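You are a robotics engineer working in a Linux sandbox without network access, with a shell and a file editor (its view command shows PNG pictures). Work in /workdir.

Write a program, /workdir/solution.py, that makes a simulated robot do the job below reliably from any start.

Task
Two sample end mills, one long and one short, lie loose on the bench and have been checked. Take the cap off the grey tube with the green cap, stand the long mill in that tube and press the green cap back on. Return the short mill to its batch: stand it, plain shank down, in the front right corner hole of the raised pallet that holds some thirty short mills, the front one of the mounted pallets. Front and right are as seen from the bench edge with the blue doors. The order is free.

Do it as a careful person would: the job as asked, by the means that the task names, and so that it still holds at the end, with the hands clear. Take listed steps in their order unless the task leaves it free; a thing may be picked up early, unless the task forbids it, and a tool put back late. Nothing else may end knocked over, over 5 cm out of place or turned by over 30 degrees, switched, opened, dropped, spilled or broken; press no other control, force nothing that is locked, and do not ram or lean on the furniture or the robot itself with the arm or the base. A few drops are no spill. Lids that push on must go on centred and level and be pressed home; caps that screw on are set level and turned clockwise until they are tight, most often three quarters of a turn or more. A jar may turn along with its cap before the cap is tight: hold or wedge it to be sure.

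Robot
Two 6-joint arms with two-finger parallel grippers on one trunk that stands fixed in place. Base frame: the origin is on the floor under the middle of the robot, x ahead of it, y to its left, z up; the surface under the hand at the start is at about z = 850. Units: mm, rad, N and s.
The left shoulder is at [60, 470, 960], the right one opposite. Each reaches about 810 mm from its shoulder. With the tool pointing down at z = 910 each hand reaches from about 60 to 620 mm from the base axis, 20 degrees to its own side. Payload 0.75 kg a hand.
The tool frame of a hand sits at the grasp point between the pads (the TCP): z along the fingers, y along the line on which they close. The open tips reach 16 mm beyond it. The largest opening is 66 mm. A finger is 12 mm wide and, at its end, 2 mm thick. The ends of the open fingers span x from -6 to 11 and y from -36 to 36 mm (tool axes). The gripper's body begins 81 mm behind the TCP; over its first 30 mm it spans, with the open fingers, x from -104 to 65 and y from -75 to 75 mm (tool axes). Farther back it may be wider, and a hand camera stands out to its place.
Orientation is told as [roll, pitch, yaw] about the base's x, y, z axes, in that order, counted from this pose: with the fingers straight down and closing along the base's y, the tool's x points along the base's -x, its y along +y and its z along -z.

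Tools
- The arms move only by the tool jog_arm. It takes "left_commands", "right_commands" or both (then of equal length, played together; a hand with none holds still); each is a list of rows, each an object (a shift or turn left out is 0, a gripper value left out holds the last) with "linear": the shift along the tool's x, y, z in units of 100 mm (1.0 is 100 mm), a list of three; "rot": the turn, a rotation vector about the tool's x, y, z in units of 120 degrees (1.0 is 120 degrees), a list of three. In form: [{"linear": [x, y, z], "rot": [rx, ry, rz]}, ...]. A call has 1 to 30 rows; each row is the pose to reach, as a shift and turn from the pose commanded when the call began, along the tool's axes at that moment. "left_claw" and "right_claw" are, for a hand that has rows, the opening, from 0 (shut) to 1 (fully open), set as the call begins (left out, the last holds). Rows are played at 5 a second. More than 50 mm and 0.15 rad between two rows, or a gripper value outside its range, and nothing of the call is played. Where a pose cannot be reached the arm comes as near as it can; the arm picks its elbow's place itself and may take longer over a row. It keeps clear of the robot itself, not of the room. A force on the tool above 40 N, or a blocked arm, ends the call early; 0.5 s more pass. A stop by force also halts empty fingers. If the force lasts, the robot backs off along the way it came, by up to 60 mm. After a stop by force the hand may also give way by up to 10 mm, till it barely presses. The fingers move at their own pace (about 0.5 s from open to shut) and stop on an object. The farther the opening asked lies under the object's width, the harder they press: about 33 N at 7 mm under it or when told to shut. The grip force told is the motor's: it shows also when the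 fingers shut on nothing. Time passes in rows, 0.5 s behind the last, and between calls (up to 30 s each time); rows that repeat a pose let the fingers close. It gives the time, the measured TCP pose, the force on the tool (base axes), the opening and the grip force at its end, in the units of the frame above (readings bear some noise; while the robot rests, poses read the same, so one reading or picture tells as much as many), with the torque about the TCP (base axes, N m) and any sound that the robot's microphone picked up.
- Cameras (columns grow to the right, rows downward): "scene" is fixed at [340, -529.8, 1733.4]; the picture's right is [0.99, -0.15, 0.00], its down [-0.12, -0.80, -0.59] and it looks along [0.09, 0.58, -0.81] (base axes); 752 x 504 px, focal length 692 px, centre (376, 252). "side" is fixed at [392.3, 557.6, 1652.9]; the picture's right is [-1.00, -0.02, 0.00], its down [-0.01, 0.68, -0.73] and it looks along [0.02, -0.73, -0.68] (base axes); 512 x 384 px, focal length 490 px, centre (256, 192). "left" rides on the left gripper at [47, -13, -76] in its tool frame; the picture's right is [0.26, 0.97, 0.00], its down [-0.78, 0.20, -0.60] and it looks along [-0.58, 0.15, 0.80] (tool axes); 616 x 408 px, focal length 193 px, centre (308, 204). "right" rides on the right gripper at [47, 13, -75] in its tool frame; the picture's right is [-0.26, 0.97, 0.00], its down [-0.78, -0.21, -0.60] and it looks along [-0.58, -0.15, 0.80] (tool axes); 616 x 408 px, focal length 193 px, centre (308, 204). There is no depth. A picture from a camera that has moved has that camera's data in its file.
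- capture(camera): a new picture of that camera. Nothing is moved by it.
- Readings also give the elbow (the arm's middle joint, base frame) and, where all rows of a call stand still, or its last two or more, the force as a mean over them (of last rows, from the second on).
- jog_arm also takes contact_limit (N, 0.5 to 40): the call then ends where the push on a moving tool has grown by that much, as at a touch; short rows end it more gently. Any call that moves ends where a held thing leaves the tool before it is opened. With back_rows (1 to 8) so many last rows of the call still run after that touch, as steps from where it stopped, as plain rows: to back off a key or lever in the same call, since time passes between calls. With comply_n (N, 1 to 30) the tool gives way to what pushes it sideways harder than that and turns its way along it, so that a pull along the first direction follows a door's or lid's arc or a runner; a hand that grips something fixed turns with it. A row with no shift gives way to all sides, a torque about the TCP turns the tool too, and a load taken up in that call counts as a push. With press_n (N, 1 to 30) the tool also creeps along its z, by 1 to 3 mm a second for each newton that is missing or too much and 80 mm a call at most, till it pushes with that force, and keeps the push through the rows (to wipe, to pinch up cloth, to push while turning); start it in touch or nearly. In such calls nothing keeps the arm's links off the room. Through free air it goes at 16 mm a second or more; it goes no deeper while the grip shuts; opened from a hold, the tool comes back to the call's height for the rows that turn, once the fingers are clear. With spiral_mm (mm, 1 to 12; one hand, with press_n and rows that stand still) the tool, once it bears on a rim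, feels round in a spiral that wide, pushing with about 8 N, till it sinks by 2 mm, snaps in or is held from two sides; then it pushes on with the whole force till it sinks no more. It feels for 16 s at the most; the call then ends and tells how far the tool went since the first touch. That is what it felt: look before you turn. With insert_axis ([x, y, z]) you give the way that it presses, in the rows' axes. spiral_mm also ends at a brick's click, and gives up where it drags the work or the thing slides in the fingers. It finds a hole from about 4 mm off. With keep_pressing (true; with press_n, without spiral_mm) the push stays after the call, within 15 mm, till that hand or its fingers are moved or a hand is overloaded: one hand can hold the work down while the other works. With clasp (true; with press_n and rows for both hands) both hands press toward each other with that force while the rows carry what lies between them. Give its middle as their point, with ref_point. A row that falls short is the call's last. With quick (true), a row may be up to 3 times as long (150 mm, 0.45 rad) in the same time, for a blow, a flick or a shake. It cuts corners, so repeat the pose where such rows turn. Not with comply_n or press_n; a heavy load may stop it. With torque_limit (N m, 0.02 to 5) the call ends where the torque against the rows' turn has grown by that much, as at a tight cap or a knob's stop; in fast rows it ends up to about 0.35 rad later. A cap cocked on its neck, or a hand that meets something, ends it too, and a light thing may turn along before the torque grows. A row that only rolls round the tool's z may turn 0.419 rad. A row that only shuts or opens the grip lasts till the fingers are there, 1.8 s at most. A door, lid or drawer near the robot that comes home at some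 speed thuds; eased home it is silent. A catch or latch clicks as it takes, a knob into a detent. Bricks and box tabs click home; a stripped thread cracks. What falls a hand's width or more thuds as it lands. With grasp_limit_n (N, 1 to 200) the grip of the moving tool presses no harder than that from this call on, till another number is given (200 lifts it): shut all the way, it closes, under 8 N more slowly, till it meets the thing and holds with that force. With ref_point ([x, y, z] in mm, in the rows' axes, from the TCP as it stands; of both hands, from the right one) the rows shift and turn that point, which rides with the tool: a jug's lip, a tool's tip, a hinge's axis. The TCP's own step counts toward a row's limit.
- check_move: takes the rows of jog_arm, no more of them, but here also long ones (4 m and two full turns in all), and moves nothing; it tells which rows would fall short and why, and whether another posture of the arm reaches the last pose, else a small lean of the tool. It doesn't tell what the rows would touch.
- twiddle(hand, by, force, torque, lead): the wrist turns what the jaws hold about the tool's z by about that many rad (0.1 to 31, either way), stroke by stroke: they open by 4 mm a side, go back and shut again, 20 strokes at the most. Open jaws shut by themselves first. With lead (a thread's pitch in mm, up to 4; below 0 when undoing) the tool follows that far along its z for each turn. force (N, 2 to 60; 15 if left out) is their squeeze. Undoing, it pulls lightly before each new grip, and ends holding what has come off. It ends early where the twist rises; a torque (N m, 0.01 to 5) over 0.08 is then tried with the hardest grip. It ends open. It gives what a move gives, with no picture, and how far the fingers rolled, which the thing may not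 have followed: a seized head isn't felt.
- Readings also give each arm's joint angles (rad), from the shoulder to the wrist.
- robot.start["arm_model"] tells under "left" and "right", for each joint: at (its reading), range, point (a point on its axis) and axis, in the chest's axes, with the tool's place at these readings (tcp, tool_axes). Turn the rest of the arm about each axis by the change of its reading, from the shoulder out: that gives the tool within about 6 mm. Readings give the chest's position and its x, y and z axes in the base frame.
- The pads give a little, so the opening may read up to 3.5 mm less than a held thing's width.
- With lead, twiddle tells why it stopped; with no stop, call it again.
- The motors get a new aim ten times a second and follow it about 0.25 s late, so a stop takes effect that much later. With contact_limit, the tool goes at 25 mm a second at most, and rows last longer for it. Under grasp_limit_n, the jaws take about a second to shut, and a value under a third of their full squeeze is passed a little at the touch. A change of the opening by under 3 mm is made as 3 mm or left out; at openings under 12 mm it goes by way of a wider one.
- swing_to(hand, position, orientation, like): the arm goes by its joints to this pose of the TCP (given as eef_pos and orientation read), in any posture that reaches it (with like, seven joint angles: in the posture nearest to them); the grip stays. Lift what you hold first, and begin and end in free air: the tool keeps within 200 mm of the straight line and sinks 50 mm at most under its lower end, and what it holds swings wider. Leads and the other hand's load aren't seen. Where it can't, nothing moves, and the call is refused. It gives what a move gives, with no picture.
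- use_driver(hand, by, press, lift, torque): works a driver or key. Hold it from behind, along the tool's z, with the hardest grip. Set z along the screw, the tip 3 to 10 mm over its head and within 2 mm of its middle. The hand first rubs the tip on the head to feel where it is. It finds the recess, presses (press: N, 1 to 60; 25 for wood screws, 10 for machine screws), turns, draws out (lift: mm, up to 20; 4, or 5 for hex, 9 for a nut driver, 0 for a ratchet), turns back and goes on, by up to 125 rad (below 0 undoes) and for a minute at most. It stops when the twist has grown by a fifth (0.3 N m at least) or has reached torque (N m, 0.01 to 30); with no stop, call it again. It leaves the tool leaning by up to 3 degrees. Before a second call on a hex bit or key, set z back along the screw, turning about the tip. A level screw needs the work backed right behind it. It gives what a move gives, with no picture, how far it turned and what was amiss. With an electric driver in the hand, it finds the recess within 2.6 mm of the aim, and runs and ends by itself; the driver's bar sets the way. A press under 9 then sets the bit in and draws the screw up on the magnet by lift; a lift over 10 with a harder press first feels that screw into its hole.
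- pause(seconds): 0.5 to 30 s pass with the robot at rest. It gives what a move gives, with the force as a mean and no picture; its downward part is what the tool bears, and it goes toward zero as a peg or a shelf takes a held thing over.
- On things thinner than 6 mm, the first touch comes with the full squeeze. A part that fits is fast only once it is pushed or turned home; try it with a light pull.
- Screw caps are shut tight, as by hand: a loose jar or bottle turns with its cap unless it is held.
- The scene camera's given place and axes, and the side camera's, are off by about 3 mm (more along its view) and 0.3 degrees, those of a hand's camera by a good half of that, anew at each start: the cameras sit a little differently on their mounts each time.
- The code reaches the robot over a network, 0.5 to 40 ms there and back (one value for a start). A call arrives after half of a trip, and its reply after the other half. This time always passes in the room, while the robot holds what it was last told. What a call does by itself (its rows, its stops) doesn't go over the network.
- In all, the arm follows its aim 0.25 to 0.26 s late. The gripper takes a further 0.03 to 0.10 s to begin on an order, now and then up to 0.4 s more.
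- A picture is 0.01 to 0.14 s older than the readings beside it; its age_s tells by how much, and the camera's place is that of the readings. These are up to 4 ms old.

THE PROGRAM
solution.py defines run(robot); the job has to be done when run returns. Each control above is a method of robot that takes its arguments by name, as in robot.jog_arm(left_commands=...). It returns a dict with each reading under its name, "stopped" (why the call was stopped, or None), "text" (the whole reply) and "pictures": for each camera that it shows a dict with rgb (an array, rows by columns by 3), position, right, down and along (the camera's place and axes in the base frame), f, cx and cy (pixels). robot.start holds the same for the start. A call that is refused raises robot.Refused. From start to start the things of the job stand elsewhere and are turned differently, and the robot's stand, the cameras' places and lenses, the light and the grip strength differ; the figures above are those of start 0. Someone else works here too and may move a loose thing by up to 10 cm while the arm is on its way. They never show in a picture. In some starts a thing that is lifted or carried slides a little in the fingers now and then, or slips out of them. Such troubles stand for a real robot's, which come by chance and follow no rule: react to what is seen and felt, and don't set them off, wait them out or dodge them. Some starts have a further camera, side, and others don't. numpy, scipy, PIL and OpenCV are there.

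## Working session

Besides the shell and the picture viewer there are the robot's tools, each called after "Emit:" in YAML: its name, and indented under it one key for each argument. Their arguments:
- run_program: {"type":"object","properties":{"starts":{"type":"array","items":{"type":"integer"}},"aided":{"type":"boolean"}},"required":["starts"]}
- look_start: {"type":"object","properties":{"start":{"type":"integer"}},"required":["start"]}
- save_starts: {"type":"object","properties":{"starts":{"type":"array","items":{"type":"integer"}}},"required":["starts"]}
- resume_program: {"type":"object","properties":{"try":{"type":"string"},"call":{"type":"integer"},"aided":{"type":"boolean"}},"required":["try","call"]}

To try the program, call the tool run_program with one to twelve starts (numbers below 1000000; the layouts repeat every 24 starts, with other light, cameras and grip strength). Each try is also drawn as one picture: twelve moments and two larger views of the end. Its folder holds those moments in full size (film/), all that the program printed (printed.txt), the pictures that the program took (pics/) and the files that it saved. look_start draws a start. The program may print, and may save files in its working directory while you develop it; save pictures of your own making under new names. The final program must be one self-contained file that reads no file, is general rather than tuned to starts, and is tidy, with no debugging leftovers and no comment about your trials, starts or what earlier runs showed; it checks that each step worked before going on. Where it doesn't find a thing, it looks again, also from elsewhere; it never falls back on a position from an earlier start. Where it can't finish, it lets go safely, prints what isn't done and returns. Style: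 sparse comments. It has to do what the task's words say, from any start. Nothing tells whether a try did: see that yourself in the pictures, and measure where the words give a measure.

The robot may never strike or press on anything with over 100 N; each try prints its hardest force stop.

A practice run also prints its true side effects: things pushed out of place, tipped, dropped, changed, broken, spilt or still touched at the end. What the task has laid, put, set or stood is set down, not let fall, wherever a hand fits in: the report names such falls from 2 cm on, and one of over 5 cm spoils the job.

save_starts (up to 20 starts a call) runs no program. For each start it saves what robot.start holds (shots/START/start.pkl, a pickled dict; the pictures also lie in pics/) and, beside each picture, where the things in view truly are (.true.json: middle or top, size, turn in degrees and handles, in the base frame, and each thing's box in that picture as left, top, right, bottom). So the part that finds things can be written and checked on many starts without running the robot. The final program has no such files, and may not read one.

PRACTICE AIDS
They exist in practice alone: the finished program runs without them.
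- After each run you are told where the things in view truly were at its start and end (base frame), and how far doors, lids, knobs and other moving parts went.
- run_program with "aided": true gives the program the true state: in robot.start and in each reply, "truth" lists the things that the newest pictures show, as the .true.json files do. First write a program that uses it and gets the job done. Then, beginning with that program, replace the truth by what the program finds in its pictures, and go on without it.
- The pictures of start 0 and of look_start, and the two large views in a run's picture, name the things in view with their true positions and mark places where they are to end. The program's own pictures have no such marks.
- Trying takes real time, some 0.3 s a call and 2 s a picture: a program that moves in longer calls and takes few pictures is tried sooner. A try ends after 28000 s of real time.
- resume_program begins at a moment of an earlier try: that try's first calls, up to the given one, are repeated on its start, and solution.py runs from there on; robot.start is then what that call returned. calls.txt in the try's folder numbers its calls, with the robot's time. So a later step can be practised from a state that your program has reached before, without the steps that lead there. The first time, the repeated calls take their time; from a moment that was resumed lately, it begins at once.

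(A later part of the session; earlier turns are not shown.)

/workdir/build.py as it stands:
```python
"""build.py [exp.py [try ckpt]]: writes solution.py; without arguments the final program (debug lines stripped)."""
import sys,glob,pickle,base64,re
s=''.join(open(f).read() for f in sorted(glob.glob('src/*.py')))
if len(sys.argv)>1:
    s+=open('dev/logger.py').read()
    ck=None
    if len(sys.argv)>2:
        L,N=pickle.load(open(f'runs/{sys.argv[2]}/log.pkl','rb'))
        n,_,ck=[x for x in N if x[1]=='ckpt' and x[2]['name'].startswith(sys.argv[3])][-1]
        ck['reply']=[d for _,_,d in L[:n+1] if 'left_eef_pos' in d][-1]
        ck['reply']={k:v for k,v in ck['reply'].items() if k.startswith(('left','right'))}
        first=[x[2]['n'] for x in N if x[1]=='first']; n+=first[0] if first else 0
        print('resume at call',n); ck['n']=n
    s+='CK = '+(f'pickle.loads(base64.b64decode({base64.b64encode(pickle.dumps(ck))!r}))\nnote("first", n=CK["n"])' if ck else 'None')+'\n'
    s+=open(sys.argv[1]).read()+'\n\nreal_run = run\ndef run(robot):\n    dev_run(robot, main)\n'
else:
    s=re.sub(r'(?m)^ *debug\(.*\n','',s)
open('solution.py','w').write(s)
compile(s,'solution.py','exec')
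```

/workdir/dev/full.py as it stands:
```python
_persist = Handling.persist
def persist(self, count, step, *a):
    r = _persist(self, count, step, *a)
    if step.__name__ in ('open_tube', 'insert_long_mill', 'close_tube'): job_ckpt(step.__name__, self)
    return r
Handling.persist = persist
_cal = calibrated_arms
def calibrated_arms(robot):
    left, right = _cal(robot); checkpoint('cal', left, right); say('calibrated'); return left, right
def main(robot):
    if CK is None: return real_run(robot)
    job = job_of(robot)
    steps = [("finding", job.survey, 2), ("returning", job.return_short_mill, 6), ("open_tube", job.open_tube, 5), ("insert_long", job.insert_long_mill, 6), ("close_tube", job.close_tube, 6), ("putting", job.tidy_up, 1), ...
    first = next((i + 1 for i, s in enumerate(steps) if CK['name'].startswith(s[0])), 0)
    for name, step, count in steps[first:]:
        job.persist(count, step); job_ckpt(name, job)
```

```bash
cd /workdir && cat src/h_handling.py src/g_bench.py
```

```text
# ---- Taking things up and putting them down.

HELD_WIDTH = {SHORT: (7, 12), LONG: (7, 12), "tube": (23, 31), "cap": (28, 35)}


def still_holds(arm):
    return arm.holds is not None and arm.width > HELD_WIDTH[arm.holds][0]


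def check_hold(arm):
    if not still_holds(arm):
        raise Trouble("the %s slipped out of the fingers" % NAMES[arm.holds])


def close_on(arm, name):
    least, most = HELD_WIDTH[name]
    if not least < arm.grip(0) < most:
        raise Trouble("the fingers missed the %s" % NAMES[name])
    arm.holds = name


def let_go(arm, width, out):
    arm.grip(width)
    arm.holds, arm.load = None, NOTHING
    arm.move(arm.hand().p + out, arm.hand().R, loose=True)


def note_held_mill(arm, tip, axis):
    arm.tip, arm.dip = tip, np.arctan2(axis[2], axis[0])
    arm.load = mill_spheres(tip - axis * arm.holds / 2, axis, arm.holds)


def see_held_mill(arm, before, with_end=True):
    """Measures a held mill with the other hand's camera, which has taken the picture `before` without it."""
    view = arm.other.look()
    check_hold(arm)
    hand, axis = arm.hand(), in_finger_plane(arm.dip)
    reach = (arm.tip - MILL_PINCH) @ axis
    score, top, way, end = find_bar(view, change(view, before, hand.point(arm.tip)), hand.point(arm.tip - reach * axis),
                                    hand.R @ axis, hand.R @ np.cross(axis, Y), (max(12, reach - 70), reach - 12), 5, 0.3)
    debug("held", arm.holds, hand.local(top + way * end) - arm.tip, np.degrees(way @ hand.R @ np.cross(axis, Y)), score, end - reach)
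    if score < 0.25:
        raise Trouble("the %s was not seen in the fingers" % NAMES[arm.holds])
    note_held_mill(arm, hand.local(top + way * (end if with_end else reach)), way @ hand.R)


def stand_over(arm, p, within=None, tilt=0.0, nod=0.0):
    """Brings the held thing's lower end to p. Its top leans to the arm's left by `tilt`, ahead by `nod`. Gives what is left."""
    yaw = bearing(p - arm.model.shoulder)
    left = arm.move(p, turn(-tilt * heading(yaw)) @ aimed(yaw, arm.dip + nod), arm.tip, True, 10, within)
    check_hold(arm)
    return left


class Handling(Bench):
    def __init__(self, left, right):
        super().__init__(left, right)
        self.way_back = None   # the arm that first shifted the tube, and from where

    def take_mill(self, arm, length):
        self.locate(length, arm)
        if not plan_mill(arm, length, self.places[length], self.things(length)):
            self.make_room((length, LONG))
            if self.holder is arm:
                self.release_tube()
            self.locate(length, arm)
        along = self.places[length].along
        grasp = plan_mill(arm, length, self.places[length], self.things(length))
        if not grasp:
            raise Trouble("there is no room to take the %s" % NAMES[length])
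        arm.grip(28)
        arm.travel(grasp.before, self.things())
        arm.move(grasp.p + 14 * unit(grasp.out), grasp.R, MILL_PINCH, within=1.5)
        p = refind_mill(arm.look(), grasp.p, along, HEAD[length])
        if p is None:
            raise Trouble("the %s is not where it was" % NAMES[length])
        high = -arm.move(p - 4 * Z, grasp.R, MILL_PINCH, step=8)[2] - 4
        debug("mill", p - grasp.p, arm.hand().point(MILL_PINCH) - p)
        if high > 5:
            raise Trouble("the fingers met something over the %s" % NAMES[length])
        close_on(arm, length)
        pinch = MILL_PINCH + Z @ grasp.R + (p - arm.hand().point(MILL_PINCH)) @ along * along @ grasp.R
        note_held_mill(arm, pinch + (length - HEAD[length]) * along @ grasp.R, along @ grasp.R)
        arm.move(p + grasp.out, grasp.R, MILL_PINCH, step=12)
        check_hold(arm)

    def take_cap(self):
        """Shuts the left fingers on the cap, on the tube or on the bench."""
        left, middle = self.left, self.places["cap"]
        grasp = plan_cap(left, middle, self.things("cap", "tube" if middle[2] > BENCH + 30 else None))
        if not grasp:
            raise Trouble("there is no room to take the cap")
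        left.grip(52)
        left.travel(grasp.before, self.things())
        for height, within in ((16, 1.2), (2.5, 0.8)):
            middle, seen = fit_cap(left.look(), at_height(middle, self.places["cap"][2]), (4, 4, 1, 0.001))
            debug("cap", middle, seen)
            if seen < 0.45:
                raise Trouble("the cap is not where it was")
            left.move(middle + height * Z, grasp.R, CAP_PINCH, True, 10, within)
        close_on(left, "cap")
        left.load, left.tip, left.dip = np.r_[CAP_PINCH, 18][None], left.hand().local(middle - CAP_H / 2 * Z), CAP_DIP

    def lay_down(self, arm, near):
        """Puts the held mill or cap on a free place of the bench."""
        name = arm.holds
        load, arm.load = arm.load, NOTHING
        for spot in self.free_spots(near, ON_BENCH if name == "cap" else BENCH + MILL_R):
            if name == "cap":
                place, room = spot, np.r_[spot, 45][None]
                grasp = plan_cap(arm, spot, self.things(name))
            else:
                place, room = Mill(spot, X, 0), mill_spheres(spot, X, name) + [0, 0, 0, 25]
                grasp = plan_mill(arm, name, place, self.things(name), [np.clip(arm.dip, 0, 0.62)])
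            if grasp and grasp.gap > 20 and gap_between(room, np.vstack(self.things(name))) > 0:
                break
        else:
            arm.load = load
            raise Trouble("there is no room to put the %s down" % NAMES[name])
        arm.load, at = load, CAP_PINCH if name == "cap" else MILL_PINCH
        arm.travel(grasp.before, self.things(name))
        arm.move(grasp.p + 12 * unit(grasp.out), grasp.R, at, name == "cap")
        check_hold(arm)
        arm.move(grasp.p - 5 * Z, grasp.R, at, name == "cap", step=8)
        self.places[name] = place
        let_go(arm, 52 if name == "cap" else 28, grasp.out)

    def take_tube(self, arm):
        self.locate("tube", arm)
        grasp = plan_tube(arm, self.places["tube"], self.things("tube"))
        if not grasp:
            raise Trouble("there is no room to take the tube")
        arm.grip(WIDEST)
        arm.travel(grasp.before, self.things())
        cap = self.spot_of("tube")
        for back, within in ((grasp.out / 2, 1.5), (0, 0.8)):
            if not cap_is_at(arm.look(), cap):
                raise Trouble("the tube is not where it was")
            arm.move(grasp.p + back, grasp.R, TUBE_PINCH, True, 10, within)
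        self.grip_tube(arm)

    def grip_tube(self, arm):
        """Shuts the fingers on the standing tube and notes its foot and axis in the tool's frame."""
        close_on(arm, "tube")
        hand = arm.hand()
        middle = hand.point(hand.local(at_height(self.places["tube"], hand.p[2])) * [1, 0, 1])
        self.holder, self.places["tube"] = arm, at_height(middle, BENCH)
        self.foot, self.upright = hand.local(self.places["tube"]), Z @ hand.R

    def seat_tube(self):
        """Lets the held tube stand by itself and grips it anew."""
        self.places["tube"] = at_height(self.holder.hand().point(self.foot), BENCH)
        self.holder.grip(36)
        self.grip_tube(self.holder)

    def rim(self):
        """The middle of the held tube's rim, and its axis."""
        hand = self.holder.hand()
        return hand.point(self.foot + self.upright * TUBE_H), hand.R @ self.upright

    def release_tube(self):
        arm, self.holder = self.holder, None
        let_go(arm, WIDEST, -55 * unit(arm.hand().R[:, 2] * [1, 1, 0]))

    def shift_tube(self, arm, goal):
        """Carries the tube just above the bench and stands it at the goal, still holding it."""
        if self.holder is arm.other:
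            self.release_tube()
        if not self.holder:
            self.take_tube(arm)
        arm.other.park(self.things())
        start, upright = self.places["tube"], arm.hand().R
        self.way_back = self.way_back or (arm, start)
        try:
            for p, step in ((start + 7 * Z, 10), (goal + 7 * Z, 5), (goal - 3 * Z, 5)):
                arm.move(p, upright, self.foot, True, step)
                check_hold(arm)
        finally:
            self.places["tube"] = at_height(arm.hand().point(self.foot), BENCH)
            if self.places.get("cap", TCP)[2] > BENCH + 30:
                self.places["cap"] = self.spot_of("tube")
        self.seat_tube()

    def make_room(self, mills):
        """Shifts the tube to the nearest place that suits."""
        foot, lying = self.places["tube"], np.vstack([[0, 0, 0, 0], *self.things("tube")])
        least = min(10, gap_between(tube_spheres(foot), lying) - 1)
        for spot in self.free_spots(foot, BENCH):
            way = np.vstack([tube_spheres(p) for p in np.linspace(foot, spot, 12)])
            if gap_between(way, lying) > least and self.suits(spot, mills, 14):
                for arm in (self.right, self.left):
                    with supposing(arm.other, arm.other.parked):
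                        holds = [plan_tube(arm, p, self.things("tube")) for p in np.linspace(foot, spot, 4)]
                    if all(holds):
                        return self.shift_tube(arm, spot)
        raise Trouble("there is no better place for the tube")

    def free_hands(self):
        """After a mishap: lifts the hands clear and puts down what they still hold, but for the tube."""
        if self.holder and not still_holds(self.holder):
            self.release_tube()
        for arm in (self.left, self.right):
            if arm is self.holder:
                continue
            if not still_holds(arm):
                arm.holds, arm.load = None, NOTHING
                arm.grip(min(arm.width + 18, WIDEST))
            hand = arm.hand()
            lowest = arm.spheres()[:-14, 2].min()
            for rise in (np.clip(PLATE + 20 - lowest, 0, 170 if arm.holds == LONG else 60), 40, 15):
                if lowest < PLATE + 20 and (path := arm.path(hand.p + rise * Z, hand.R, loose=True)) is not None:
                    arm.follow(path)
                    break
            if arm.holds:
                self.lay_down(arm, np.array([-230, 270 if arm is self.left else -40, 0]))

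    def persist(self, count, step, *arguments):
        """Does a step, and after a mishap frees the hands and begins it again."""
        for left in reversed(range(count)):
            try:
                return step(*arguments)
            except Trouble as trouble:
                print(trouble)
                for _ in range(3):
                    with contextlib.suppress(Trouble):
                        self.free_hands()
                        break
                if not left:
                    raise
        return None


# ---- What lies where, and how it can be taken.

MILL_PINCH, CAP_PINCH, TUBE_PINCH = 13.3 * Z, 12.0 * Z, 3.0 * Z    # where the fingers hold each, in the tool's frame
HEAD = {SHORT: 37.0, LONG: 13.0}                                   # from a mill's cutter end to the fingers
HOLD_HEIGHT, CAP_DIP, MILL_DIP = BENCH + 85, 0.9, 0.5
NAMES = {SHORT: "short mill", LONG: "long mill", "tube": "tube", "cap": "cap"}

Mill = collections.namedtuple("Mill", "middle along sure")    # along points to the shank end
Grasp = collections.namedtuple("Grasp", "gap p R out before q")


def in_finger_plane(dip):
    """The direction, in the tool's frame, that points down when the fingers point `dip` below level."""
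    return np.array([np.cos(dip), 0, np.sin(dip)])


def mill_spheres(middle, along, length):
    return rod_spheres(middle - along * length / 2, middle + along * length / 2, MILL_R + 1)


def tube_spheres(foot):
    return rod_spheres(at_height(foot, BENCH + 12), at_height(foot, BENCH + TUBE_H - 8), CAP_R + 1)


def best_grasp(arm, options, at, width, things, loose=False):
    """The option (posture, way out, cost) with the most room round it, or None."""
    rated = []
    for q, out, cost in options:
        if workable(q, least_bend=0.6):
            hand = arm.hand(q)
            way = arm.path(hand.point(at) + out, hand.R, at, loose, start=q)
            if way is not None:
                gap = arm.clearance(np.vstack([q, way]), things, width, touching=True).min()
                rated.append((min(gap, 22) - cost, Grasp(gap, hand.point(at), hand.R, out, way[-1], q)))
    return max((r for r in rated if r[1].gap > 6), key=lambda r: r[0], default=(0, None))[1]


def plan_mill(arm, length, mill, things, dips=(0.5, 0.6, 0.4, 0.3, 0.2)):
    """A grasp from above. Once the mill stands on its shank, the fingers point `dip` below level."""
    p, options = mill.middle + mill.along * (HEAD[length] - length / 2), []
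    for dip in dips:
        R = axes(mill.along * np.sin(dip) - Z * np.cos(dip), mill.along)
        tip = MILL_PINCH + (length - HEAD[length]) * in_finger_plane(dip)
        cost = 25 * abs(dip - MILL_DIP) + 30 * (length == SHORT and not at_ease(arm.facing(HOLE + 30 * Z, dip, tip)))
        for q in arm.model.postures(p - R @ MILL_PINCH, R):
            if abs(q[3]) < 1.7 and q[4] > 0.3:
                options += [(q, 50 * Z, cost), (q, -60 * R[:, 2], cost + 4)]
    return best_grasp(arm, options, MILL_PINCH, 28, things)


def plan_tube(arm, foot, things):
    p = at_height(foot, HOLD_HEIGHT)
    out = -55 * heading(bearing(p - arm.model.shoulder))
    options = [(arm.facing(p, dip, TUBE_PINCH), out, 20 * dip) for dip in (0.15, 0.25, 0.35)]
    return best_grasp(arm, [option for option in options if at_ease(option[0])], TUBE_PINCH, WIDEST, things, True)


def plan_cap(arm, middle, things):
    grasp = best_grasp(arm, [(arm.facing(middle + Z, CAP_DIP, CAP_PINCH), 45 * Z, 0)], CAP_PINCH, 52, things, True)
    return grasp if grasp and grasp.before[2] > 0.7 else None


@contextlib.contextmanager
def supposing(arm, q):
    """For planning: the arm counts as standing in a posture."""
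    now, arm.q = arm.q, q
    try:
        yield
    finally:
        arm.q = now


class Bench:
    """The places of the loose things, as the hands' cameras have seen them."""

    def __init__(self, left, right):
        self.left, self.right = left, right
        self.places = {}     # tube: its foot; cap: its middle; a mill's length: a Mill
        self.holder = None   # the arm that holds the tube

    def things(self, *but):
        found = [] if "tube" in self.places else [ANYWHERE]
        for name, place in self.places.items():
            if name in but or name == "cap" and place[2] > BENCH + 30:
                continue
            found.append(tube_spheres(place) if name == "tube" else np.r_[place, 18][None] if name == "cap"
                         else mill_spheres(place.middle, place.along, name))
        return found

    def observe(self, arm):
        """Takes a picture and notes what it shows. Gives the names of these things."""
        view, seen = arm.look(), {}
        for length, (middle, along, sure) in spot_mills(view).items():
            old = self.places.get(length)
            if old and np.linalg.norm(middle - old.middle) < 7 and abs(along @ old.along) > 0.99:
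                sure += old.sure * np.sign(along @ old.along)
            seen[length] = Mill(middle, along * np.copysign(1, sure), abs(sure))
        if (cap := spot_cap(view)) is not None:
            seen["cap"] = cap
            if cap[2] > BENCH + 30 and not self.holder:
                seen["tube"] = at_height(cap, BENCH)
        self.places.update(seen)
        debug("sees", arm.side, {k: np.hstack(v) for k, v in seen.items()})
        return set(seen)

    def good_viewpoints(self, arm, spot, far, extent):
        """Postures from which the stretch of `extent` to either side of a spot is seen, as far as it can be."""
        found = arm.viewpoints(spot, (1.1, 1.55), far, 400)
        found = found[arm.clearance(found, self.things(), WIDEST) > 25]
        blockers = arm.other.spheres()
        if spot[2] < BENCH + 30 and "tube" in self.places:
            blockers = np.vstack([blockers, tube_spheres(self.places["tube"])])
        points, shares = spot + np.outer([-1, 0, 1], extent), []
        for q in found[:120]:
            rays = np.linspace(points, [arm.camera(q)[0]] * 3, 16).reshape(-1, 3)
            shares.append(arm.in_view(q, points) + (gap_between(np.insert(rays, 3, 10, axis=1), blockers) > 0))
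        return [q for q, share in zip(found, shares) if share == max(shares)]

    def look_at(self, spot, far, first=None, extent=TCP):
        """Looks down on a spot from a new place. Gives the names of the things seen."""
        first = first or (self.right if spot[1] < 130 else self.left)
        for arm in [self.holder.other] if self.holder else [first, first.other]:
            with supposing(arm.other, arm.other.q if self.holder else arm.other.parked):
                found = self.good_viewpoints(arm, spot, far, extent)
            if found:
                if not self.holder:
                    arm.other.park(self.things())
                arm.grip(WIDEST)
                arm.travel(min(found[:12], key=lambda q: np.linalg.norm((q - arm.q) * SWEEP)), self.things())
                return self.observe(arm)
        return set()

    def spot_of(self, name):
        place = self.places[name]
        return at_height(place, ON_TUBE) if name == "tube" else place if name == "cap" else place.middle

    def search(self, name):
        """Looks for a thing where it was last, then all over the bench."""
        last = self.spot_of(name) if name in self.places else np.array([-230, 120, BENCH])
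        spots = [np.array([x, y, BENCH]) for x in (-280, -150) for y in range(-210, 560, 120)]
        spots.sort(key=lambda spot: np.linalg.norm(spot - last))
        for spot in [last] + spots + spots[:8]:
            if name in self.look_at(spot, (280, 340)):
                return
        raise Trouble("the %s was not found" % NAMES[name])

    def locate(self, name, arm=None):
        """Has a close look at a thing. For a mill it goes on till it is clear which end is the shank."""
        for _ in range(8):
            if name not in self.places:
                self.search(name)
            mill = name in (SHORT, LONG) and self.places[name]
            if name not in self.look_at(self.spot_of(name), (170, 240), arm, mill.along * (name / 2 + 16) if mill else TCP):
                self.search(name)
            elif not mill or self.places[name].sure > 1:
                return
        raise Trouble("the %s was not seen well enough" % NAMES[name])

    def suits(self, foot, mills, room):
        """Whether the arms have room for the work on the tube and on these mills if the tube stands at a place."""
        left, right = self.left, self.right

        def mill_plans(arm, length):
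            things = self.things(length, "tube") + [tube_spheres(foot)]
            return [plan_mill(arm, length, self.places[length], things)] if length in mills and length in self.places else []
        with supposing(left, left.parked), supposing(right, right.parked):
            hold = plan_tube(right, foot, self.things("tube"))
            if not hold:
                return False
            plans = [hold] + mill_plans(right, SHORT)
            with supposing(right, hold.q):
                plans += [plan_cap(left, at_height(foot, ON_TUBE), self.things("tube"))] + mill_plans(left, LONG)
        return all(plan and plan.gap > room for plan in plans)

    def free_spots(self, near, z):
        """Places on the clear part of the bench, the nearest first."""
        return sorted(level_grid(-300, -110, -150, 420, z, 30).reshape(-1, 3), key=lambda p: np.linalg.norm((p - near)[:2]))
```

```bash
cd /workdir && cat src/d_arm.py src/e_calibrate.py
```

```text
# ---- Moving an arm. Places are in the pallet's frame, with heights as in the base frame.

USUAL_PALLET = np.array([631.0, -107.0, 0.0])
SWEEP = np.array([500, 500, 400, 130, 200, 100])
STIFFNESS = np.array([200, 265, 400, 100, 300, 100]) * 1000.0    # N mm per rad


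def tool_axes(orientation):
    return Rotation.from_euler("xyz", orientation).as_matrix() @ DOWN


class Arm:
    """One arm. Its joints sag and stick, so each is commanded ahead of where it is to be."""

    def __init__(self, robot, side):
        self.robot, self.side, self.other = robot, side, None
        self.nominal = Model(side, np.zeros(17))
        self.model = Model(side, np.r_[-USUAL_PALLET, np.zeros(14)])
        self.parked = np.array([0.2 * SIGNS[side][0], -0.35, 1.55, 0, 1.6, 0])
        self.holds, self.load = None, NOTHING    # what it holds, and that as spheres in the tool's frame
        self.tip, self.dip = TCP, 0.0            # a held mill's shank end, and the fingers' dip when it is upright
        self.random = np.random.default_rng(1)
        self.read(robot.start)
        self.command, self.still, self.heard = None, True, ""
        camera, hand = View.of(robot.start["pictures"][side]), Chain(self.nominal, self.q)
        self.mount = hand.local(camera.p), hand.R.T @ camera.R

    def read(self, reply):
        q = np.array(reply[self.side + "_joint angles"])[[0, 1, 3, 4, 5, 6]] * SIGNS[self.side]
        self.q = self.sharpened(q, np.array(reply[self.side + "_eef_pos"]), tool_axes(reply[self.side + "_orientation"]))
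        self.width = reply[self.side + "_grip_width"]
        self.force = np.array(reply[self.side + "_ft_force"])

    def sharpened(self, q, p, R):
        """Joint readings corrected by a reading of the pose, which has more digits."""
        hand, weight = Chain(self.nominal, q), np.array([0.006] * 3 + [1] * 3)
        rows = np.vstack([hand.jacobian(hand.p) * weight[:, None], 0.5 * np.eye(6)])
        miss = np.r_[p - hand.p, turn_of(R @ hand.R.T)] * weight
        return q + np.linalg.lstsq(rows, np.r_[miss, np.zeros(6)], rcond=None)[0]

    def call(self, control, **arguments):
        reply = getattr(self.robot, control)(**arguments)
        self.read(reply)
        self.other.read(reply)
        self.still = self.other.still = control == "pause"
        self.heard += "".join(line for line in reply["text"].splitlines() if line.startswith("heard"))
        return reply["stopped"]

    def hand(self, q=None):
        return Chain(self.model, self.q if q is None else q)

    def camera(self, q, model=None):
        model = model or self.model
        hand = Chain(model, q)
        return hand.point(self.mount[0] + model.camera_shift), hand.R @ model.camera_turn @ self.mount[1]

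    def look(self):
        if not self.still:
            self.call("pause", seconds=0.5)
        view = View.of(self.robot.capture(camera=self.side)["pictures"][self.side])
        R = view.R @ self.mount[1].T
        self.q = self.sharpened(self.q, view.p - R @ self.mount[0], R)
        return view.placed(*self.camera(self.q))

    def spheres(self, q=None, width=None):
        return self.hand(q).spheres(np.vstack([self.load, hand_spheres(self.width if width is None else width)]))

    def clearance(self, q, things=(), width=None, touching=False):
        """The least distance, for each posture, from the furniture, the given things and the robot itself.
        If touching, the fingertips and the load may be at the bench."""
        spheres = self.spheres(q, width)
        aloft = spheres[..., len(self.load) + 8 if touching else 0:-7, :]
        return np.min([gap_to_furniture(spheres), gap_between(spheres, np.vstack([self.other.spheres(), *things])),
                       gap_between(spheres[..., :-16, :], spheres[..., -12:, :]) + 20,
                       (aloft[..., 2] - aloft[..., 3]).min(axis=-1) - BENCH], axis=0)

    def route(self, goal, things, margin):
        """Postures to pass on a clear way to the goal, found by growing a tree of them from either end."""
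        ends = self.clearance(np.array([self.q, goal]), things)
        need = min(margin, *(ends - 0.25 * np.abs(ends) - 1))

        def clear(a, b):
            return self.clearance(np.linspace(a, b, int(np.linalg.norm((b - a) * SWEEP) / 15) + 2), things).min() >= need

        def nearest(ways, q):
            return min(ways, key=lambda way: np.linalg.norm((way[-1] - q) * SWEEP))
        trees, way = ([[self.q]], [[goal]]), [self.q, goal] if clear(self.q, goal) else None
        for attempt in range(1500):
            if way:
                break
            grown, facing = trees[attempt % 2], trees[1 - attempt % 2]
            aim = self.q + self.random.random() * (goal - self.q) + self.random.normal(0, 1, 6) * 130 / SWEEP
            branch = nearest(grown, aim)
            q = branch[-1] + (aim - branch[-1]) * min(1, self.random.uniform(20, 150) / np.linalg.norm((aim - branch[-1]) * SWEEP))
            if workable(q, least_bend=0.3) and clear(branch[-1], q):
                grown.append(branch + [q])
                if clear(q, nearest(facing, q)[-1]):
                    way = (grown[-1] + nearest(facing, q)[::-1])[::-1 if attempt % 2 else 1]
        if way is None:
            raise Trouble("no clear way for the %s arm" % self.side)
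        short = way[:1]
        while len(way) > 1:
            way = way[next((i for i in range(len(way) - 1, 1, -1) if clear(way[0], way[i])), 1):]
            short.append(way[0])
        return short[1:]

    def swing(self, command):
        """Commands a posture. Where the robot finds no swing there, rows are played instead."""
        hand, like = Chain(self.nominal, command), command * SIGNS[self.side]
        try:
            stopped = self.call("swing_to", hand=self.side, position=hand.p.tolist(), like=np.insert(like, 2, 0).tolist(),
                                orientation=Rotation.from_matrix(hand.R @ DOWN).as_euler("xyz").tolist())
        except self.robot.Refused as refusal:
            debug("refused", refusal, self.q * 100, command * 100)
            return str(refusal) if self.command is None else self.send([command])
        self.command = None if stopped else command
        return stopped

    def rest(self):
        """Commands the arm to stay where it is, without pushing."""
        command = self.ahead(self.q)
        if self.command is not None:
            self.send([command])
            return
        self.swing(command)
        self.command = command

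    def ahead(self, q, sense=0):
        """The command that holds the joints at q while they turn in this sense."""
        hand = Chain(self.nominal, q)
        upper, fore, tool = np.diff([hand.shoulder, hand.elbow, hand.wrist, hand.p], axis=0) @ heading(q[0]) / 1000
        lever = upper + 0.73 * fore + 0.06 * tool
        sag = np.array([0, 62 * lever, 25.4 * (fore + 0.25 * tool), 0, 13.5 * tool, 0])
        friction = np.array([2.3, 7.1 + 34.7 * abs(lever), 8.1, 3, 4.3, 3])
        return q + (sense * friction - sag) / 1000

    def travel(self, goal, things, margin=25):
        """Goes through free air to a posture."""
        for via in self.route(goal, things, margin):
            start = self.q
            for q in np.linspace(start, via, int(np.abs((via - start) * [2, 2, 1.5, 1, 1, 0.6]).max() / 0.8) + 2)[1:]:
                command = np.clip(self.ahead(q, np.sign(np.round(q - self.q, 2))), LOW, HIGH)
                stopped = self.swing(command) if at_ease(q) and at_ease(self.q) else self.send([command])
                if stopped or np.linalg.norm(self.hand().p - self.hand(q).p) > 25:
                    self.rest()
                    raise Trouble("the %s arm was stopped on its way: %s" % (self.side, stopped or "it fell short"))
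        self.rest()

    def send(self, commands, width=None, **options):
        """Plays joint commands as rows."""
        if self.command is None:
            self.rest()
        dense = []
        for a, b in zip([self.command, *commands], commands):
            ends = Chain(self.nominal, np.array([a, b]))
            rows = max(np.linalg.norm(ends.p[1] - ends.p[0]) / 40, np.linalg.norm(turn_of(ends.R[0].T @ ends.R[1])) / 0.12)
            dense += list(np.linspace(a, b, int(rows) + 2)[1:])
        if width is not None:
            options[self.side + "_claw"] = float(np.clip(width / WIDEST, 0, 1))
        for first in range(0, len(dense), 30):
            part = np.array(dense[first:first + 30])
            start, poses = Chain(self.nominal, self.command), Chain(self.nominal, part)
            rows = [{"linear": (start.local(p) / 100).tolist(), "rot": (turn_of(start.R.T @ R) / np.radians(120)).tolist()}
                    for p, R in zip(poses.p, poses.R)]
            stopped = self.call("jog_arm", **{self.side + "_commands": rows}, **options)
            self.command = None if stopped else part[-1]
            if stopped:
                return stopped
        return None

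    def path(self, p, R, at=TCP, loose=False, step=20.0, start=None):
        """Postures along the straight way of the tool's point `at` to p, or None."""
        q = self.q if start is None else start
        hand = self.hand(q)
        here, swivel = hand.point(at), turn_of(R @ hand.R.T)
        count = int(max(np.linalg.norm(p - here) / step, np.linalg.norm(swivel) / 0.08)) + 1
        path = []
        for share in np.arange(1, count + 1) / count:
            q = self.model.solve(here + share * (p - here), turn(share * swivel) @ hand.R, q, at, loose)
            if not workable(q, 0.01, 0.35):
                return None
            path.append(q)

    def follow(self, path):
        """Runs along postures and then takes the strain off the joints."""
        aim, sense, commands = self.q, np.zeros(6), []
        for q in path:
            moves = np.abs(q - aim) > 0.0007
            sense = np.where(moves, np.sign(q - aim), sense)
            commands = commands or [self.ahead(aim, sense)]
            aim = np.where(moves, q, aim)
            commands.append(self.ahead(aim, sense))
        stopped = self.send(commands + [commands[-1], self.ahead(aim)])
        if stopped:
            self.rest()
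            raise Trouble("the %s arm was stopped: %s" % (self.side, stopped))

    def move(self, p, R, at=TCP, loose=False, step=20.0, within=None):
        """Goes straight to a pose; with `within` it corrects till it is that near. Gives what is left."""
        aim = p
        for attempt in range(5 if within else 1):
            path = self.path(aim, R, at, loose, step)
            if path is None:
                raise Trouble("out of the %s arm's reach" % self.side)
            self.follow(path)
            left = p - self.hand().point(at)
            if (np.abs(left) < np.multiply(within or 0, [1, 1, 2])).all():
                break
            aim = aim + np.clip(0.5 * left, -1, 1) * (attempt > 0)
        return left

    def push(self, anchor, at, force):
        """Pushes with the tool's point `at`, such that the hand stays in the anchor posture if it is held there."""
        hand = self.hand(anchor)
        torque = force @ hand.jacobian(hand.point(at))[:3]
        return self.send([self.ahead(anchor, np.tanh(torque / 300)) + torque / STIFFNESS] * 3)

    def grip(self, width, **options):
        """Sets the opening, 0 to hold, and gives the opening reached."""
        if self.command is None:
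            self.rest()
        if width == 0 or abs(width - self.width) > 2:
            self.send([self.command] * 4, width, **options)
        return self.width

    def park(self, things):
        if np.abs(self.q - self.parked).max() > 0.1:
            self.travel(self.parked, things, 35)

    def facing(self, p, dip, at=TCP):
        """The posture, or None, that has the tool's point `at` at p and the fingers pointing away from the shoulder."""
        R = aimed(bearing(p - self.model.shoulder), dip)
        for q in self.model.postures(p - R @ at, R)[:1]:
            q = self.model.solve(p, R, np.r_[q[:3], 0, np.pi / 2 + dip - q[1] - q[2], 0], at, loose=True)
            return q if workable(q) else None
        return None

    def in_view(self, q, points):
        """The share of the points that the camera would see past the fingers."""
        x, y, z = (self.hand(q).local(points) - self.mount[0]).T
        return np.mean((x > -0.42 * z) & (x < 0.15 * z) & (np.abs(y) < z))

    def viewpoints(self, target, rise, far, count, aside=0.0, yaws=None):
        """Random postures in which the camera looks down on a target, past the fingers."""
        u, found = self.random.uniform, []
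        yaws = yaws or bearing(target - self.model.shoulder) + np.array([-1.1, 1.1])
        for _ in range(count):
            angle = u(*rise)
            sight = heading(u(*yaws)) * np.cos(angle) - Z * np.sin(angle)
            inside = [u(-0.2, -0.05), u(-aside, aside), 1]
            R = axes(sight, X) @ about_z(u(-np.pi, np.pi)) @ axes(inside, X).T
            found += filter(workable, self.model.postures(target - sight * u(*far) - R @ self.mount[0], R))
        return np.array([q for q in found if q[2] > 0.8 and abs(q[3]) < 1.6 and q[4] > -0.8]).reshape(-1, 6)


# ---- The readings are off by millimetres and degrees, so each arm first learns its errors from views of the pallet.

ERROR_SIZES = np.r_[100, 100, 4, np.radians([0.5, 0.5, 3, 1, 1, 4, 3, 1.5]), 1.5, 1.5, 2.5, np.radians([0.2] * 3)]
VIEWS_TO_CALIBRATE = 9


def view_misfit(arm, model, q, place, axes_seen, middle):
    """How far, in standard errors, the modelled camera is from one that was locked on holes around `middle`."""
    p, R = arm.camera(q, model)
    far = np.linalg.norm(middle - place) / 200
    return np.r_[((middle - p) @ R - (middle - place) @ axes_seen) / (0.3 + far * np.array([0.1, 0.1, 0.4])),
                 turn_of(axes_seen.T @ R) / (0.001 + 0.001 * far)]


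def fit_errors(arm, sightings):
    """Fits the arm's model. Gives the information on the scaled errors and each sighting's misfit."""
    usual = np.r_[-USUAL_PALLET, np.zeros(14)]

    def misfits(scaled):
        model = Model(arm.side, usual + scaled * ERROR_SIZES)
        return np.concatenate([view_misfit(arm, model, *sighting) for sighting in sightings] + [scaled])
    fit = least_squares(misfits, (arm.model.errors - usual) / ERROR_SIZES)
    arm.model = Model(arm.side, usual + fit.x * ERROR_SIZES)
    return fit.jac.T @ fit.jac, np.sqrt((fit.fun[:-17].reshape(-1, 6) ** 2).mean(axis=1))


def pallet_viewpoints(arm, margin):
    """Postures in which the camera sees many empty holes on the arm's side of the pallet, and their middle."""
    middle = np.array([40, 20 if arm.side == "right" else 200, PLATE])
    found = arm.viewpoints(middle, (0.65, 1.4), (140, 300), 2500, aside=0.6)
    found = found[arm.clearance(found, [ANYWHERE]) > margin]
    holes = middle + level_grid(-50, 90, -40, 40, 0, 20).reshape(-1, 3)
    shares = [arm.in_view(q, holes) for q in found]
    if len(found) < 10:
        raise Trouble("the %s arm has no good view of the pallet" % arm.side)
    return found[shares >= np.percentile(shares, 35)], middle


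def most_telling(arm, candidates, middle, information):
    def worth(q):
        seen = (q, *arm.camera(q), middle)
        nudged = (Model(arm.side, arm.model.errors + 1e-4 * step) for step in np.diag(ERROR_SIZES))
        slopes = np.array([view_misfit(arm, model, *seen) for model in nudged]) / 1e-4
        return np.linalg.slogdet(information + slopes @ slopes.T)[1] - 0.15 * np.abs(q - arm.q).sum()
    return max(candidates[arm.random.permutation(len(candidates))[:60]], key=worth)


def sight_pallet(arm, reach, degrees):
    """Looks for the pallet near where the arm's model has it. With no reach, the model has to be right within a hole."""
    view = arm.look()
    if reach:
        steps = np.arange(-degrees, degrees + 1, 3)
        turns = [np.radians(r) for r in itertools.product(steps, repeat=3) if np.linalg.norm(r) <= 1.25 * degrees]
        found = find_plate(view, (-reach, reach, -reach, reach), turns)
    else:
        found = lock_on_holes(view.nudged(np.r_[-PLATE * Z, 0, 0, 0]), view.grey(), (7, 3, 2), (6.0, 0.03))
    if found is None or found[2] < 0.35 or len(found[1]) < 14:
        return None
    return arm.q, found[0].p + PLATE * Z, found[0].R, found[1].mean(axis=0) + PLATE * Z


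def first_sighting(arm, reach):
    """Looks from high up, and from other places if need be."""
    spot = np.array([-90.0, -50.0, 1170.0]) if arm.side == "right" else np.array([-120.0, 170.0, 1130.0])
    for shift in ((0, 0, 0), (-60, 0, 0), (0, -50, 0), (-40, 50, 0), (40, 0, 0), (-100, -50, 0), (-40, -100, 0)):
        p = spot + shift
        for q in filter(workable, arm.model.postures(p, aimed(0.45 if arm.side == "right" else -0.2, 0.7))[:1]):
            arm.travel(q, [ANYWHERE], 40)
            if sighting := sight_pallet(arm, reach, 6):
                return sighting
    raise Trouble("the pallet was not found")


def calibrate(arm, reach):
    sightings = [first_sighting(arm, reach)]
    information, _ = fit_errors(arm, sightings)
    for _ in range(3 * VIEWS_TO_CALIBRATE):
        rough = len(sightings) < 4
        try:
            arm.travel(most_telling(arm, *pallet_viewpoints(arm, 45 if rough else 30), information), [ANYWHERE], 35)
        except Trouble:
            continue
        if sighting := sight_pallet(arm, 45 if rough else 0, 3):
            sightings.append(sighting)
            information, misfits = fit_errors(arm, sightings)
            if len(sightings) >= 5 and misfits.max() > 2.5:
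                del sightings[misfits.argmax()]
                information, _ = fit_errors(arm, sightings)
            elif len(sightings) >= VIEWS_TO_CALIBRATE:
                return
    raise Trouble("the %s arm could not be calibrated" % arm.side)


def calibrated_arms(robot):
    left, right = Arm(robot, "left"), Arm(robot, "right")
    left.other, right.other = right, left
    left.park([ANYWHERE])
    calibrate(right, 150)
    right.park([ANYWHERE])
    left.model = Model("left", np.r_[right.model.errors[:2], np.zeros(15)])
    calibrate(left, 60)
    left.park([ANYWHERE])
    return left, right
```

```bash
cd /workdir && python build.py dev/full.py && wc -l solution.py
```

```text
1757 solution.py
```

Emit:
run_program:
  starts: [11,14,15,6,12,16]
  aided: true

```text
start 11: the program ran to its end; ended at 482 s after 416 calls; force stops 0; side effects: none; picture: runs/025_start11/film.png
truly, at the start (base frame, mm): long tool tube middle [520.0, 1.0, 917.0], turned 145.0 degrees; long sample mill middle [341.0, 150.0, 855.0], turned -90.0 degrees; tube top [520.0, 1.0, 854.0], turned 145.0 degrees; short sample mill middle [361.0, -120.0, 855.0], turned -90.0 degrees; front pallet front right hole top [631.0, -107.0, 977.0], turned -90.0 degrees; tube cap middle [520.0, 1.0, 980.0], turned 145.0 degrees; short end mill middle [631.0, -7.0, 1021.0], turned 136.0 degrees; short end mill middle [631.0, -27.0, 1021.0], turned -108.0 degrees; short end mill middle [631.0, -46.0, 1021.0], turned 157.0 degrees; short end mill middle [651.0, -6.0, 1021.0], turned 82.0 degrees; short end mill middle [651.0, -27.0, 1021.0], turned 79.0 degrees; short end mill middle [651.0, -46.0, 1021.0], turned -174.0 degrees; short end mill middle [671.0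, -7.0, 1021.0], turned 147.0 degrees; short end mill middle [671.0, -26.0, 1021.0], turned 44.0 degrees; short end mill middle [671.0, -46.0, 1021.0], turned -128.0 degrees; short end mill middle [691.0, -7.0, 1021.0], turned 86.0 degrees
truly, at the end (base frame, mm): long tool tube middle [522.0, -1.0, 917.0], turned 145.0 degrees; long sample mill middle [522.0, -2.0, 918.0], turned 34.0 degrees; tube top [522.0, -1.0, 854.0], turned 145.0 degrees; short sample mill middle [631.0, -107.0, 1021.0], turned 134.0 degrees; front pallet front right hole top [631.0, -106.0, 977.0], turned -90.0 degrees; tube cap middle [350.0, 570.0, 940.0], turned -90.0 degrees; short tool tube middle [350.0, 570.0, 897.0], turned -90.0 degrees; tube cap middle [350.0, 650.0, 940.0], turned -90.0 degrees; short tool tube middle [350.0, 650.0, 897.0], turned -90.0 degrees; axis carriage middle [554.0, 710.0, 1313.0], slid to 0.0 (shut 0.0, open 490.0); measure key middle [610.0, 330.0, 889.0], slid to -0.0 (shut 0.0, open 4.0); gauge probe middle [666.0, 346.0, 897.0], slid to 0.0 (shut 0.0, open 80.0); tool pallet middle [650.0, -340.0, 870.0], turned -90.0 degrees
truly, parts that move: measure key slides from 0 (shut) to 4 (open) mm: -0 at the start, -0 to -0 on the way, -0 at the end; gauge probe slides from 0 (shut) to 80 (open) mm: 0 at the start, 0 to 0 on the way, 0 at the end; axis carriage slides from 0 (shut) to 490 (open) mm: 0 at the start, 0 to 0 on the way, 0 at the end
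the cap did not go on

start 14: the program ran to its end; ended at 417 s after 359 calls; force stops 0; side effects: none; picture: runs/025_start14/film.png
truly, at the start (base frame, mm): long tool tube middle [521.0, 55.0, 917.0], turned 105.0 degrees; long sample mill middle [391.0, 150.0, 855.0], turned -90.0 degrees; tube top [521.0, 55.0, 854.0], turned 105.0 degrees; short sample mill middle [410.0, -120.0, 855.0], turned -90.0 degrees; front pallet front right hole top [681.0, -107.0, 977.0], turned -90.0 degrees; tube cap middle [521.0, 55.0, 980.0], turned 105.0 degrees; short end mill middle [681.0, -47.0, 1021.0], turned 157.0 degrees; short end mill middle [681.0, -7.0, 1021.0], turned 136.0 degrees; short end mill middle [681.0, -27.0, 1021.0], turned -108.0 degrees
truly, at the end (base frame, mm): long tool tube middle [520.0, 52.0, 917.0], turned 105.0 degrees; long sample mill middle [521.0, 52.0, 918.0], turned 52.0 degrees; tube top [520.0, 52.0, 854.0], turned 105.0 degrees; short sample mill middle [681.0, -107.0, 1021.0], turned -19.0 degrees; front pallet front right hole top [681.0, -107.0, 977.0], turned -90.0 degrees; tube cap middle [400.0, 570.0, 940.0], turned -90.0 degrees; short tool tube middle [400.0, 570.0, 897.0], turned -90.0 degrees; tube cap middle [400.0, 650.0, 940.0], turned -90.0 degrees; short tool tube middle [400.0, 650.0, 897.0], turned -90.0 degrees; measure key middle [660.0, 330.0, 889.0], slid to -0.0 (shut 0.0, open 4.0); tube cap middle [520.0, 52.0, 980.0], turned 104.0 degrees
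truly, parts that move: measure key slides from 0 (shut) to 4 (open) mm: -0 at the start, -0 to -0 on the way, -0 at the end; axis carriage slides from 0 (shut) to 490 (open) mm: 0 at the start, 0 to 0 on the way, 0 at the end; gauge probe slides from 0 (shut) to 80 (open) mm: 0 at the start, 0 to 0 on the way, 0 at the end
the short mill is not where it was

start 15: the program ran to its end; ended at 444 s after 378 calls; force stops 0; side effects: none; picture: runs/025_start15/film.png
truly, at the start (base frame, mm): long tool tube middle [456.0, -78.0, 917.0], turned 87.0 degrees; long sample mill middle [291.0, 150.0, 855.0], turned -90.0 degrees; tube top [456.0, -78.0, 854.0], turned 87.0 degrees; short sample mill middle [310.0, -120.0, 855.0], turned -90.0 degrees; front pallet front right hole top [581.0, -107.0, 977.0], turned -90.0 degrees; tube cap middle [300.0, 570.0, 940.0], turned -90.0 degrees; tube cap middle [456.0, -78.0, 980.0], turned 87.0 degrees; tube cap middle [300.0, 650.0, 940.0], turned -90.0 degrees; short tool tube middle [300.0, 570.0, 897.0], turned -90.0 degrees; short tool tube middle [300.0, 650.0, 897.0], turned -90.0 degrees; short end mill middle [581.0, -47.0, 1021.0], turned 157.0 degrees; short end mill middle [581.0, -27.0, 1021.0], turned -108.0 degrees; short end mill middle [601.0, -46.0, 1021.0], turned -174.0 degrees; short end mill middle [581.0, -7.0, 1021.0], turned 136.0 degrees; short end mill middle [601.0, -27.0, 1021.0], turned 79.0 degrees; short end mill middle [621.0, -47.0, 1021.0], turned -128.0 degrees
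truly, at the end (base frame, mm): long tool tube middle [456.0, -78.0, 917.0], turned 84.0 degrees; long sample mill middle [454.0, -80.0, 918.0], turned 42.0 degrees; tube top [456.0, -78.0, 854.0], turned 84.0 degrees; short sample mill middle [581.0, -106.0, 1021.0], turned 123.0 degrees; front pallet front right hole top [581.0, -107.0, 977.0], turned -90.0 degrees; tube cap middle [300.0, 570.0, 940.0], turned -90.0 degrees; short tool tube middle [300.0, 570.0, 897.0], turned -90.0 degrees; tube cap middle [300.0, 650.0, 940.0], turned -90.0 degrees; measure key middle [560.0, 330.0, 889.0], slid to -0.0 (shut 0.0, open 4.0); short tool tube middle [300.0, 650.0, 897.0], turned -90.0 degrees; gauge probe middle [616.0, 346.0, 897.0], slid to 0.0 (shut 0.0, open 80.0); tube cap middle [456.0, -78.0, 980.0], turned 98.0 degrees; tool pallet middle [600.0, -340.0, 870.0], turned -90.0 degrees; pulse key middle [546.0, -675.0, 909.0], slid to -0.0 (shut 0.0, open 4.0)
truly, parts that move: measure key slides from 0 (shut) to 4 (open) mm: -0 at the start, -0 to -0 on the way, -0 at the end; gauge probe slides from 0 (shut) to 80 (open) mm: 0 at the start, 0 to 0 on the way, 0 at the end; pulse key slides from 0 (shut) to 4 (open) mm: -0 at the start, -0 to -0 on the way, -0 at the end

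start 6: the program ran to its end; ended at 408 s after 358 calls; force stops 0; side effects: none; picture: runs/025_start6/film.png
truly, at the start (base frame, mm): long tool tube middle [461.0, 75.0, 917.0], turned 86.0 degrees; long sample mill middle [341.0, 200.0, 855.0], turned -90.0 degrees; tube top [461.0, 75.0, 854.0], turned 86.0 degrees; short sample mill middle [361.0, -70.0, 855.0], turned -90.0 degrees; front pallet front right hole top [631.0, -57.0, 977.0], turned -90.0 degrees; tube cap middle [461.0, 75.0, 980.0], turned 86.0 degrees; short end mill middle [631.0, 43.0, 1021.0], turned 136.0 degrees; short end mill middle [631.0, 23.0, 1021.0], turned -108.0 degrees; short end mill middle [631.0, 4.0, 1021.0], turned 157.0 degrees; short end mill middle [651.0, 44.0, 1021.0], turned 82.0 degrees; short end mill middle [651.0, 23.0, 1021.0], turned 79.0 degrees; short end mill middle [651.0, 4.0, 1021.0], turned -174.0 degrees; short end mill middle [671.0, 43.0, 1021.0], turned 147.0 degrees; short end mill middle [671.0, 24.0, 1021.0], turned 44.0 degrees; short end mill middle [671.0, 4.0, 1021.0], turned -128.0 degrees; short end mill middle [691.0, 43.0, 1021.0], turned 86.0 degrees
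truly, at the end (base frame, mm): long tool tube middle [456.0, 74.0, 917.0], turned 88.0 degrees; long sample mill middle [459.0, 76.0, 918.0], turned 55.0 degrees; tube top [456.0, 74.0, 854.0], turned 88.0 degrees; short sample mill middle [632.0, -56.0, 1021.0], turned -135.0 degrees; front pallet front right hole top [631.0, -56.0, 977.0], turned -90.0 degrees; tube cap middle [350.0, 620.0, 940.0], turned -90.0 degrees; short tool tube middle [350.0, 620.0, 897.0], turned -90.0 degrees; tube cap middle [350.0, 700.0, 940.0], turned -90.0 degrees; measure key middle [610.0, 380.0, 889.0], slid to -0.0 (shut 0.0, open 4.0); tube cap middle [456.0, 74.0, 980.0], turned 87.0 degrees; short tool tube middle [350.0, 700.0, 897.0], turned -90.0 degrees; pulse key middle [596.0, -625.0, 909.0], slid to -0.0 (shut 0.0, open 4.0); gauge probe middle [666.0, 396.0, 897.0], slid to 0.0 (shut 0.0, open 80.0)
truly, parts that move: measure key slides from 0 (shut) to 4 (open) mm: -0 at the start, -0 to -0 on the way, -0 at the end; gauge probe slides from 0 (shut) to 80 (open) mm: 0 at the start, 0 to 0 on the way, 0 at the end; pulse key slides from 0 (shut) to 4 (open) mm: -0 at the start, -0 to -0 on the way, -0 at the end
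the short mill is not where it was

start 12: the program ran to its end; ended at 442 s after 387 calls; force stops 0; side effects: none; picture: runs/025_start12/film.png
truly, at the start (base frame, mm): long tool tube middle [428.0, 2.0, 917.0], turned -141.0 degrees; long sample mill middle [341.0, 150.0, 855.0], turned -90.0 degrees; tube top [428.0, 2.0, 854.0], turned -141.0 degrees; short sample mill middle [360.0, -120.0, 855.0], turned -90.0 degrees; front pallet front right hole top [631.0, -107.0, 977.0], turned -90.0 degrees; tube cap middle [428.0, 2.0, 980.0], turned -141.0 degrees; short end mill middle [631.0, -7.0, 1021.0], turned 136.0 degrees; short end mill middle [631.0, -27.0, 1021.0], turned -108.0 degrees; short end mill middle [631.0, -47.0, 1021.0], turned 157.0 degrees; short end mill middle [651.0, -7.0, 1021.0], turned 82.0 degrees; short end mill middle [651.0, -27.0, 1021.0], turned 79.0 degrees; short end mill middle [651.0, -46.0, 1021.0], turned -174.0 degrees; short end mill middle [671.0, -7.0, 1021.0], turned 147.0 degrees; short end mill middle [671.0, -27.0, 1021.0], turned 44.0 degrees; short end mill middle [671.0, -47.0, 1021.0], turned -128.0 degrees
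truly, at the end (base frame, mm): long tool tube middle [429.0, 3.0, 917.0], turned -140.0 degrees; long sample mill middle [425.0, 1.0, 918.0], turned -10.0 degrees; tube top [429.0, 3.0, 854.0], turned -140.0 degrees; short sample mill middle [631.0, -107.0, 1021.0], turned 165.0 degrees; front pallet front right hole top [631.0, -107.0, 977.0], turned -90.0 degrees; tube cap middle [350.0, 570.0, 940.0], turned -90.0 degrees; short tool tube middle [350.0, 570.0, 897.0], turned -90.0 degrees; tube cap middle [350.0, 650.0, 940.0], turned -90.0 degrees; short tool tube middle [350.0, 650.0, 897.0], turned -90.0 degrees; axis carriage middle [554.0, 710.0, 1313.0], slid to 0.0 (shut 0.0, open 490.0); measure key middle [610.0, 330.0, 889.0], slid to -0.0 (shut 0.0, open 4.0); gauge probe middle [666.0, 346.0, 897.0], slid to 0.0 (shut 0.0, open 80.0); tool pallet middle [650.0, -340.0, 870.0], turned -90.0 degrees
truly, parts that move: measure key slides from 0 (shut) to 4 (open) mm: -0 at the start, -0 to -0 on the way, -0 at the end; gauge probe slides from 0 (shut) to 80 (open) mm: 0 at the start, 0 to 0 on the way, 0 at the end; axis carriage slides from 0 (shut) to 490 (open) mm: 0 at the start, 0 to 0 on the way, 0 at the end
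the short mill is not where it was
the right arm was stopped: stopped in row 6 (right hand): the held thing left the tool; the commanded pose is now the measured one
the left arm was stopped: stopped in row 8 (left hand): the held thing left the tool; the commanded pose is now the measured one

start 16: the program ran to its end; ended at 399 s after 346 calls; force stops 0; side effects: none; picture: runs/025_start16/film.png
truly, at the start (base frame, mm): long tool tube middle [278.0, 2.0, 917.0], turned 107.0 degrees; long sample mill middle [291.0, 150.0, 855.0], turned -90.0 degrees; tube top [278.0, 2.0, 854.0], turned 107.0 degrees; short sample mill middle [310.0, -120.0, 855.0], turned -90.0 degrees; front pallet front right hole top [581.0, -107.0, 977.0], turned -90.0 degrees; tube cap middle [278.0, 2.0, 980.0], turned 107.0 degrees; short end mill middle [581.0, -47.0, 1021.0], turned 157.0 degrees; short end mill middle [581.0, -27.0, 1021.0], turned -108.0 degrees; short end mill middle [581.0, -7.0, 1021.0], turned 136.0 degrees; short end mill middle [601.0, -46.0, 1021.0], turned -174.0 degrees; short end mill middle [601.0, -27.0, 1021.0], turned 79.0 degrees; short end mill middle [601.0, -7.0, 1021.0], turned 82.0 degrees; short end mill middle [621.0, -47.0, 1021.0], turned -128.0 degrees; short end mill middle [621.0, -27.0, 1021.0], turned 44.0 degrees; short end mill middle [621.0, -7.0, 1021.0], turned 147.0 degrees; short end mill middle [641.0, -67.0, 1021.0], turned 159.0 degrees
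truly, at the end (base frame, mm): long tool tube middle [276.0, -2.0, 917.0], turned 106.0 degrees; long sample mill middle [280.0, -3.0, 918.0], turned 26.0 degrees; tube top [276.0, -2.0, 854.0], turned 106.0 degrees; short sample mill middle [581.0, -106.0, 1021.0], turned 48.0 degrees; front pallet front right hole top [581.0, -107.0, 977.0], turned -90.0 degrees; tube cap middle [300.0, 570.0, 940.0], turned -90.0 degrees; short tool tube middle [300.0, 570.0, 897.0], turned -90.0 degrees; tube cap middle [300.0, 650.0, 940.0], turned -90.0 degrees; measure key middle [560.0, 330.0, 889.0], slid to -0.0 (shut 0.0, open 4.0); short tool tube middle [300.0, 650.0, 897.0], turned -90.0 degrees; gauge probe middle [616.0, 346.0, 897.0], slid to 0.0 (shut 0.0, open 80.0); tool pallet middle [600.0, -340.0, 870.0], turned -90.0 degrees; pulse key middle [546.0, -675.0, 909.0], slid to -0.0 (shut 0.0, open 4.0)
truly, parts that move: measure key slides from 0 (shut) to 4 (open) mm: -0 at the start, -0 to -0 on the way, -0 at the end; gauge probe slides from 0 (shut) to 80 (open) mm: 0 at the start, 0 to 0 on the way, 0 at the end; pulse key slides from 0 (shut) to 4 (open) mm: -0 at the start, -0 to -0 on the way, -0 at the end; axis carriage slides from 0 (shut) to 490 (open) mm: 0 at the start, 0 to 0 on the way, 0 at the end
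the short mill is not where it was
```

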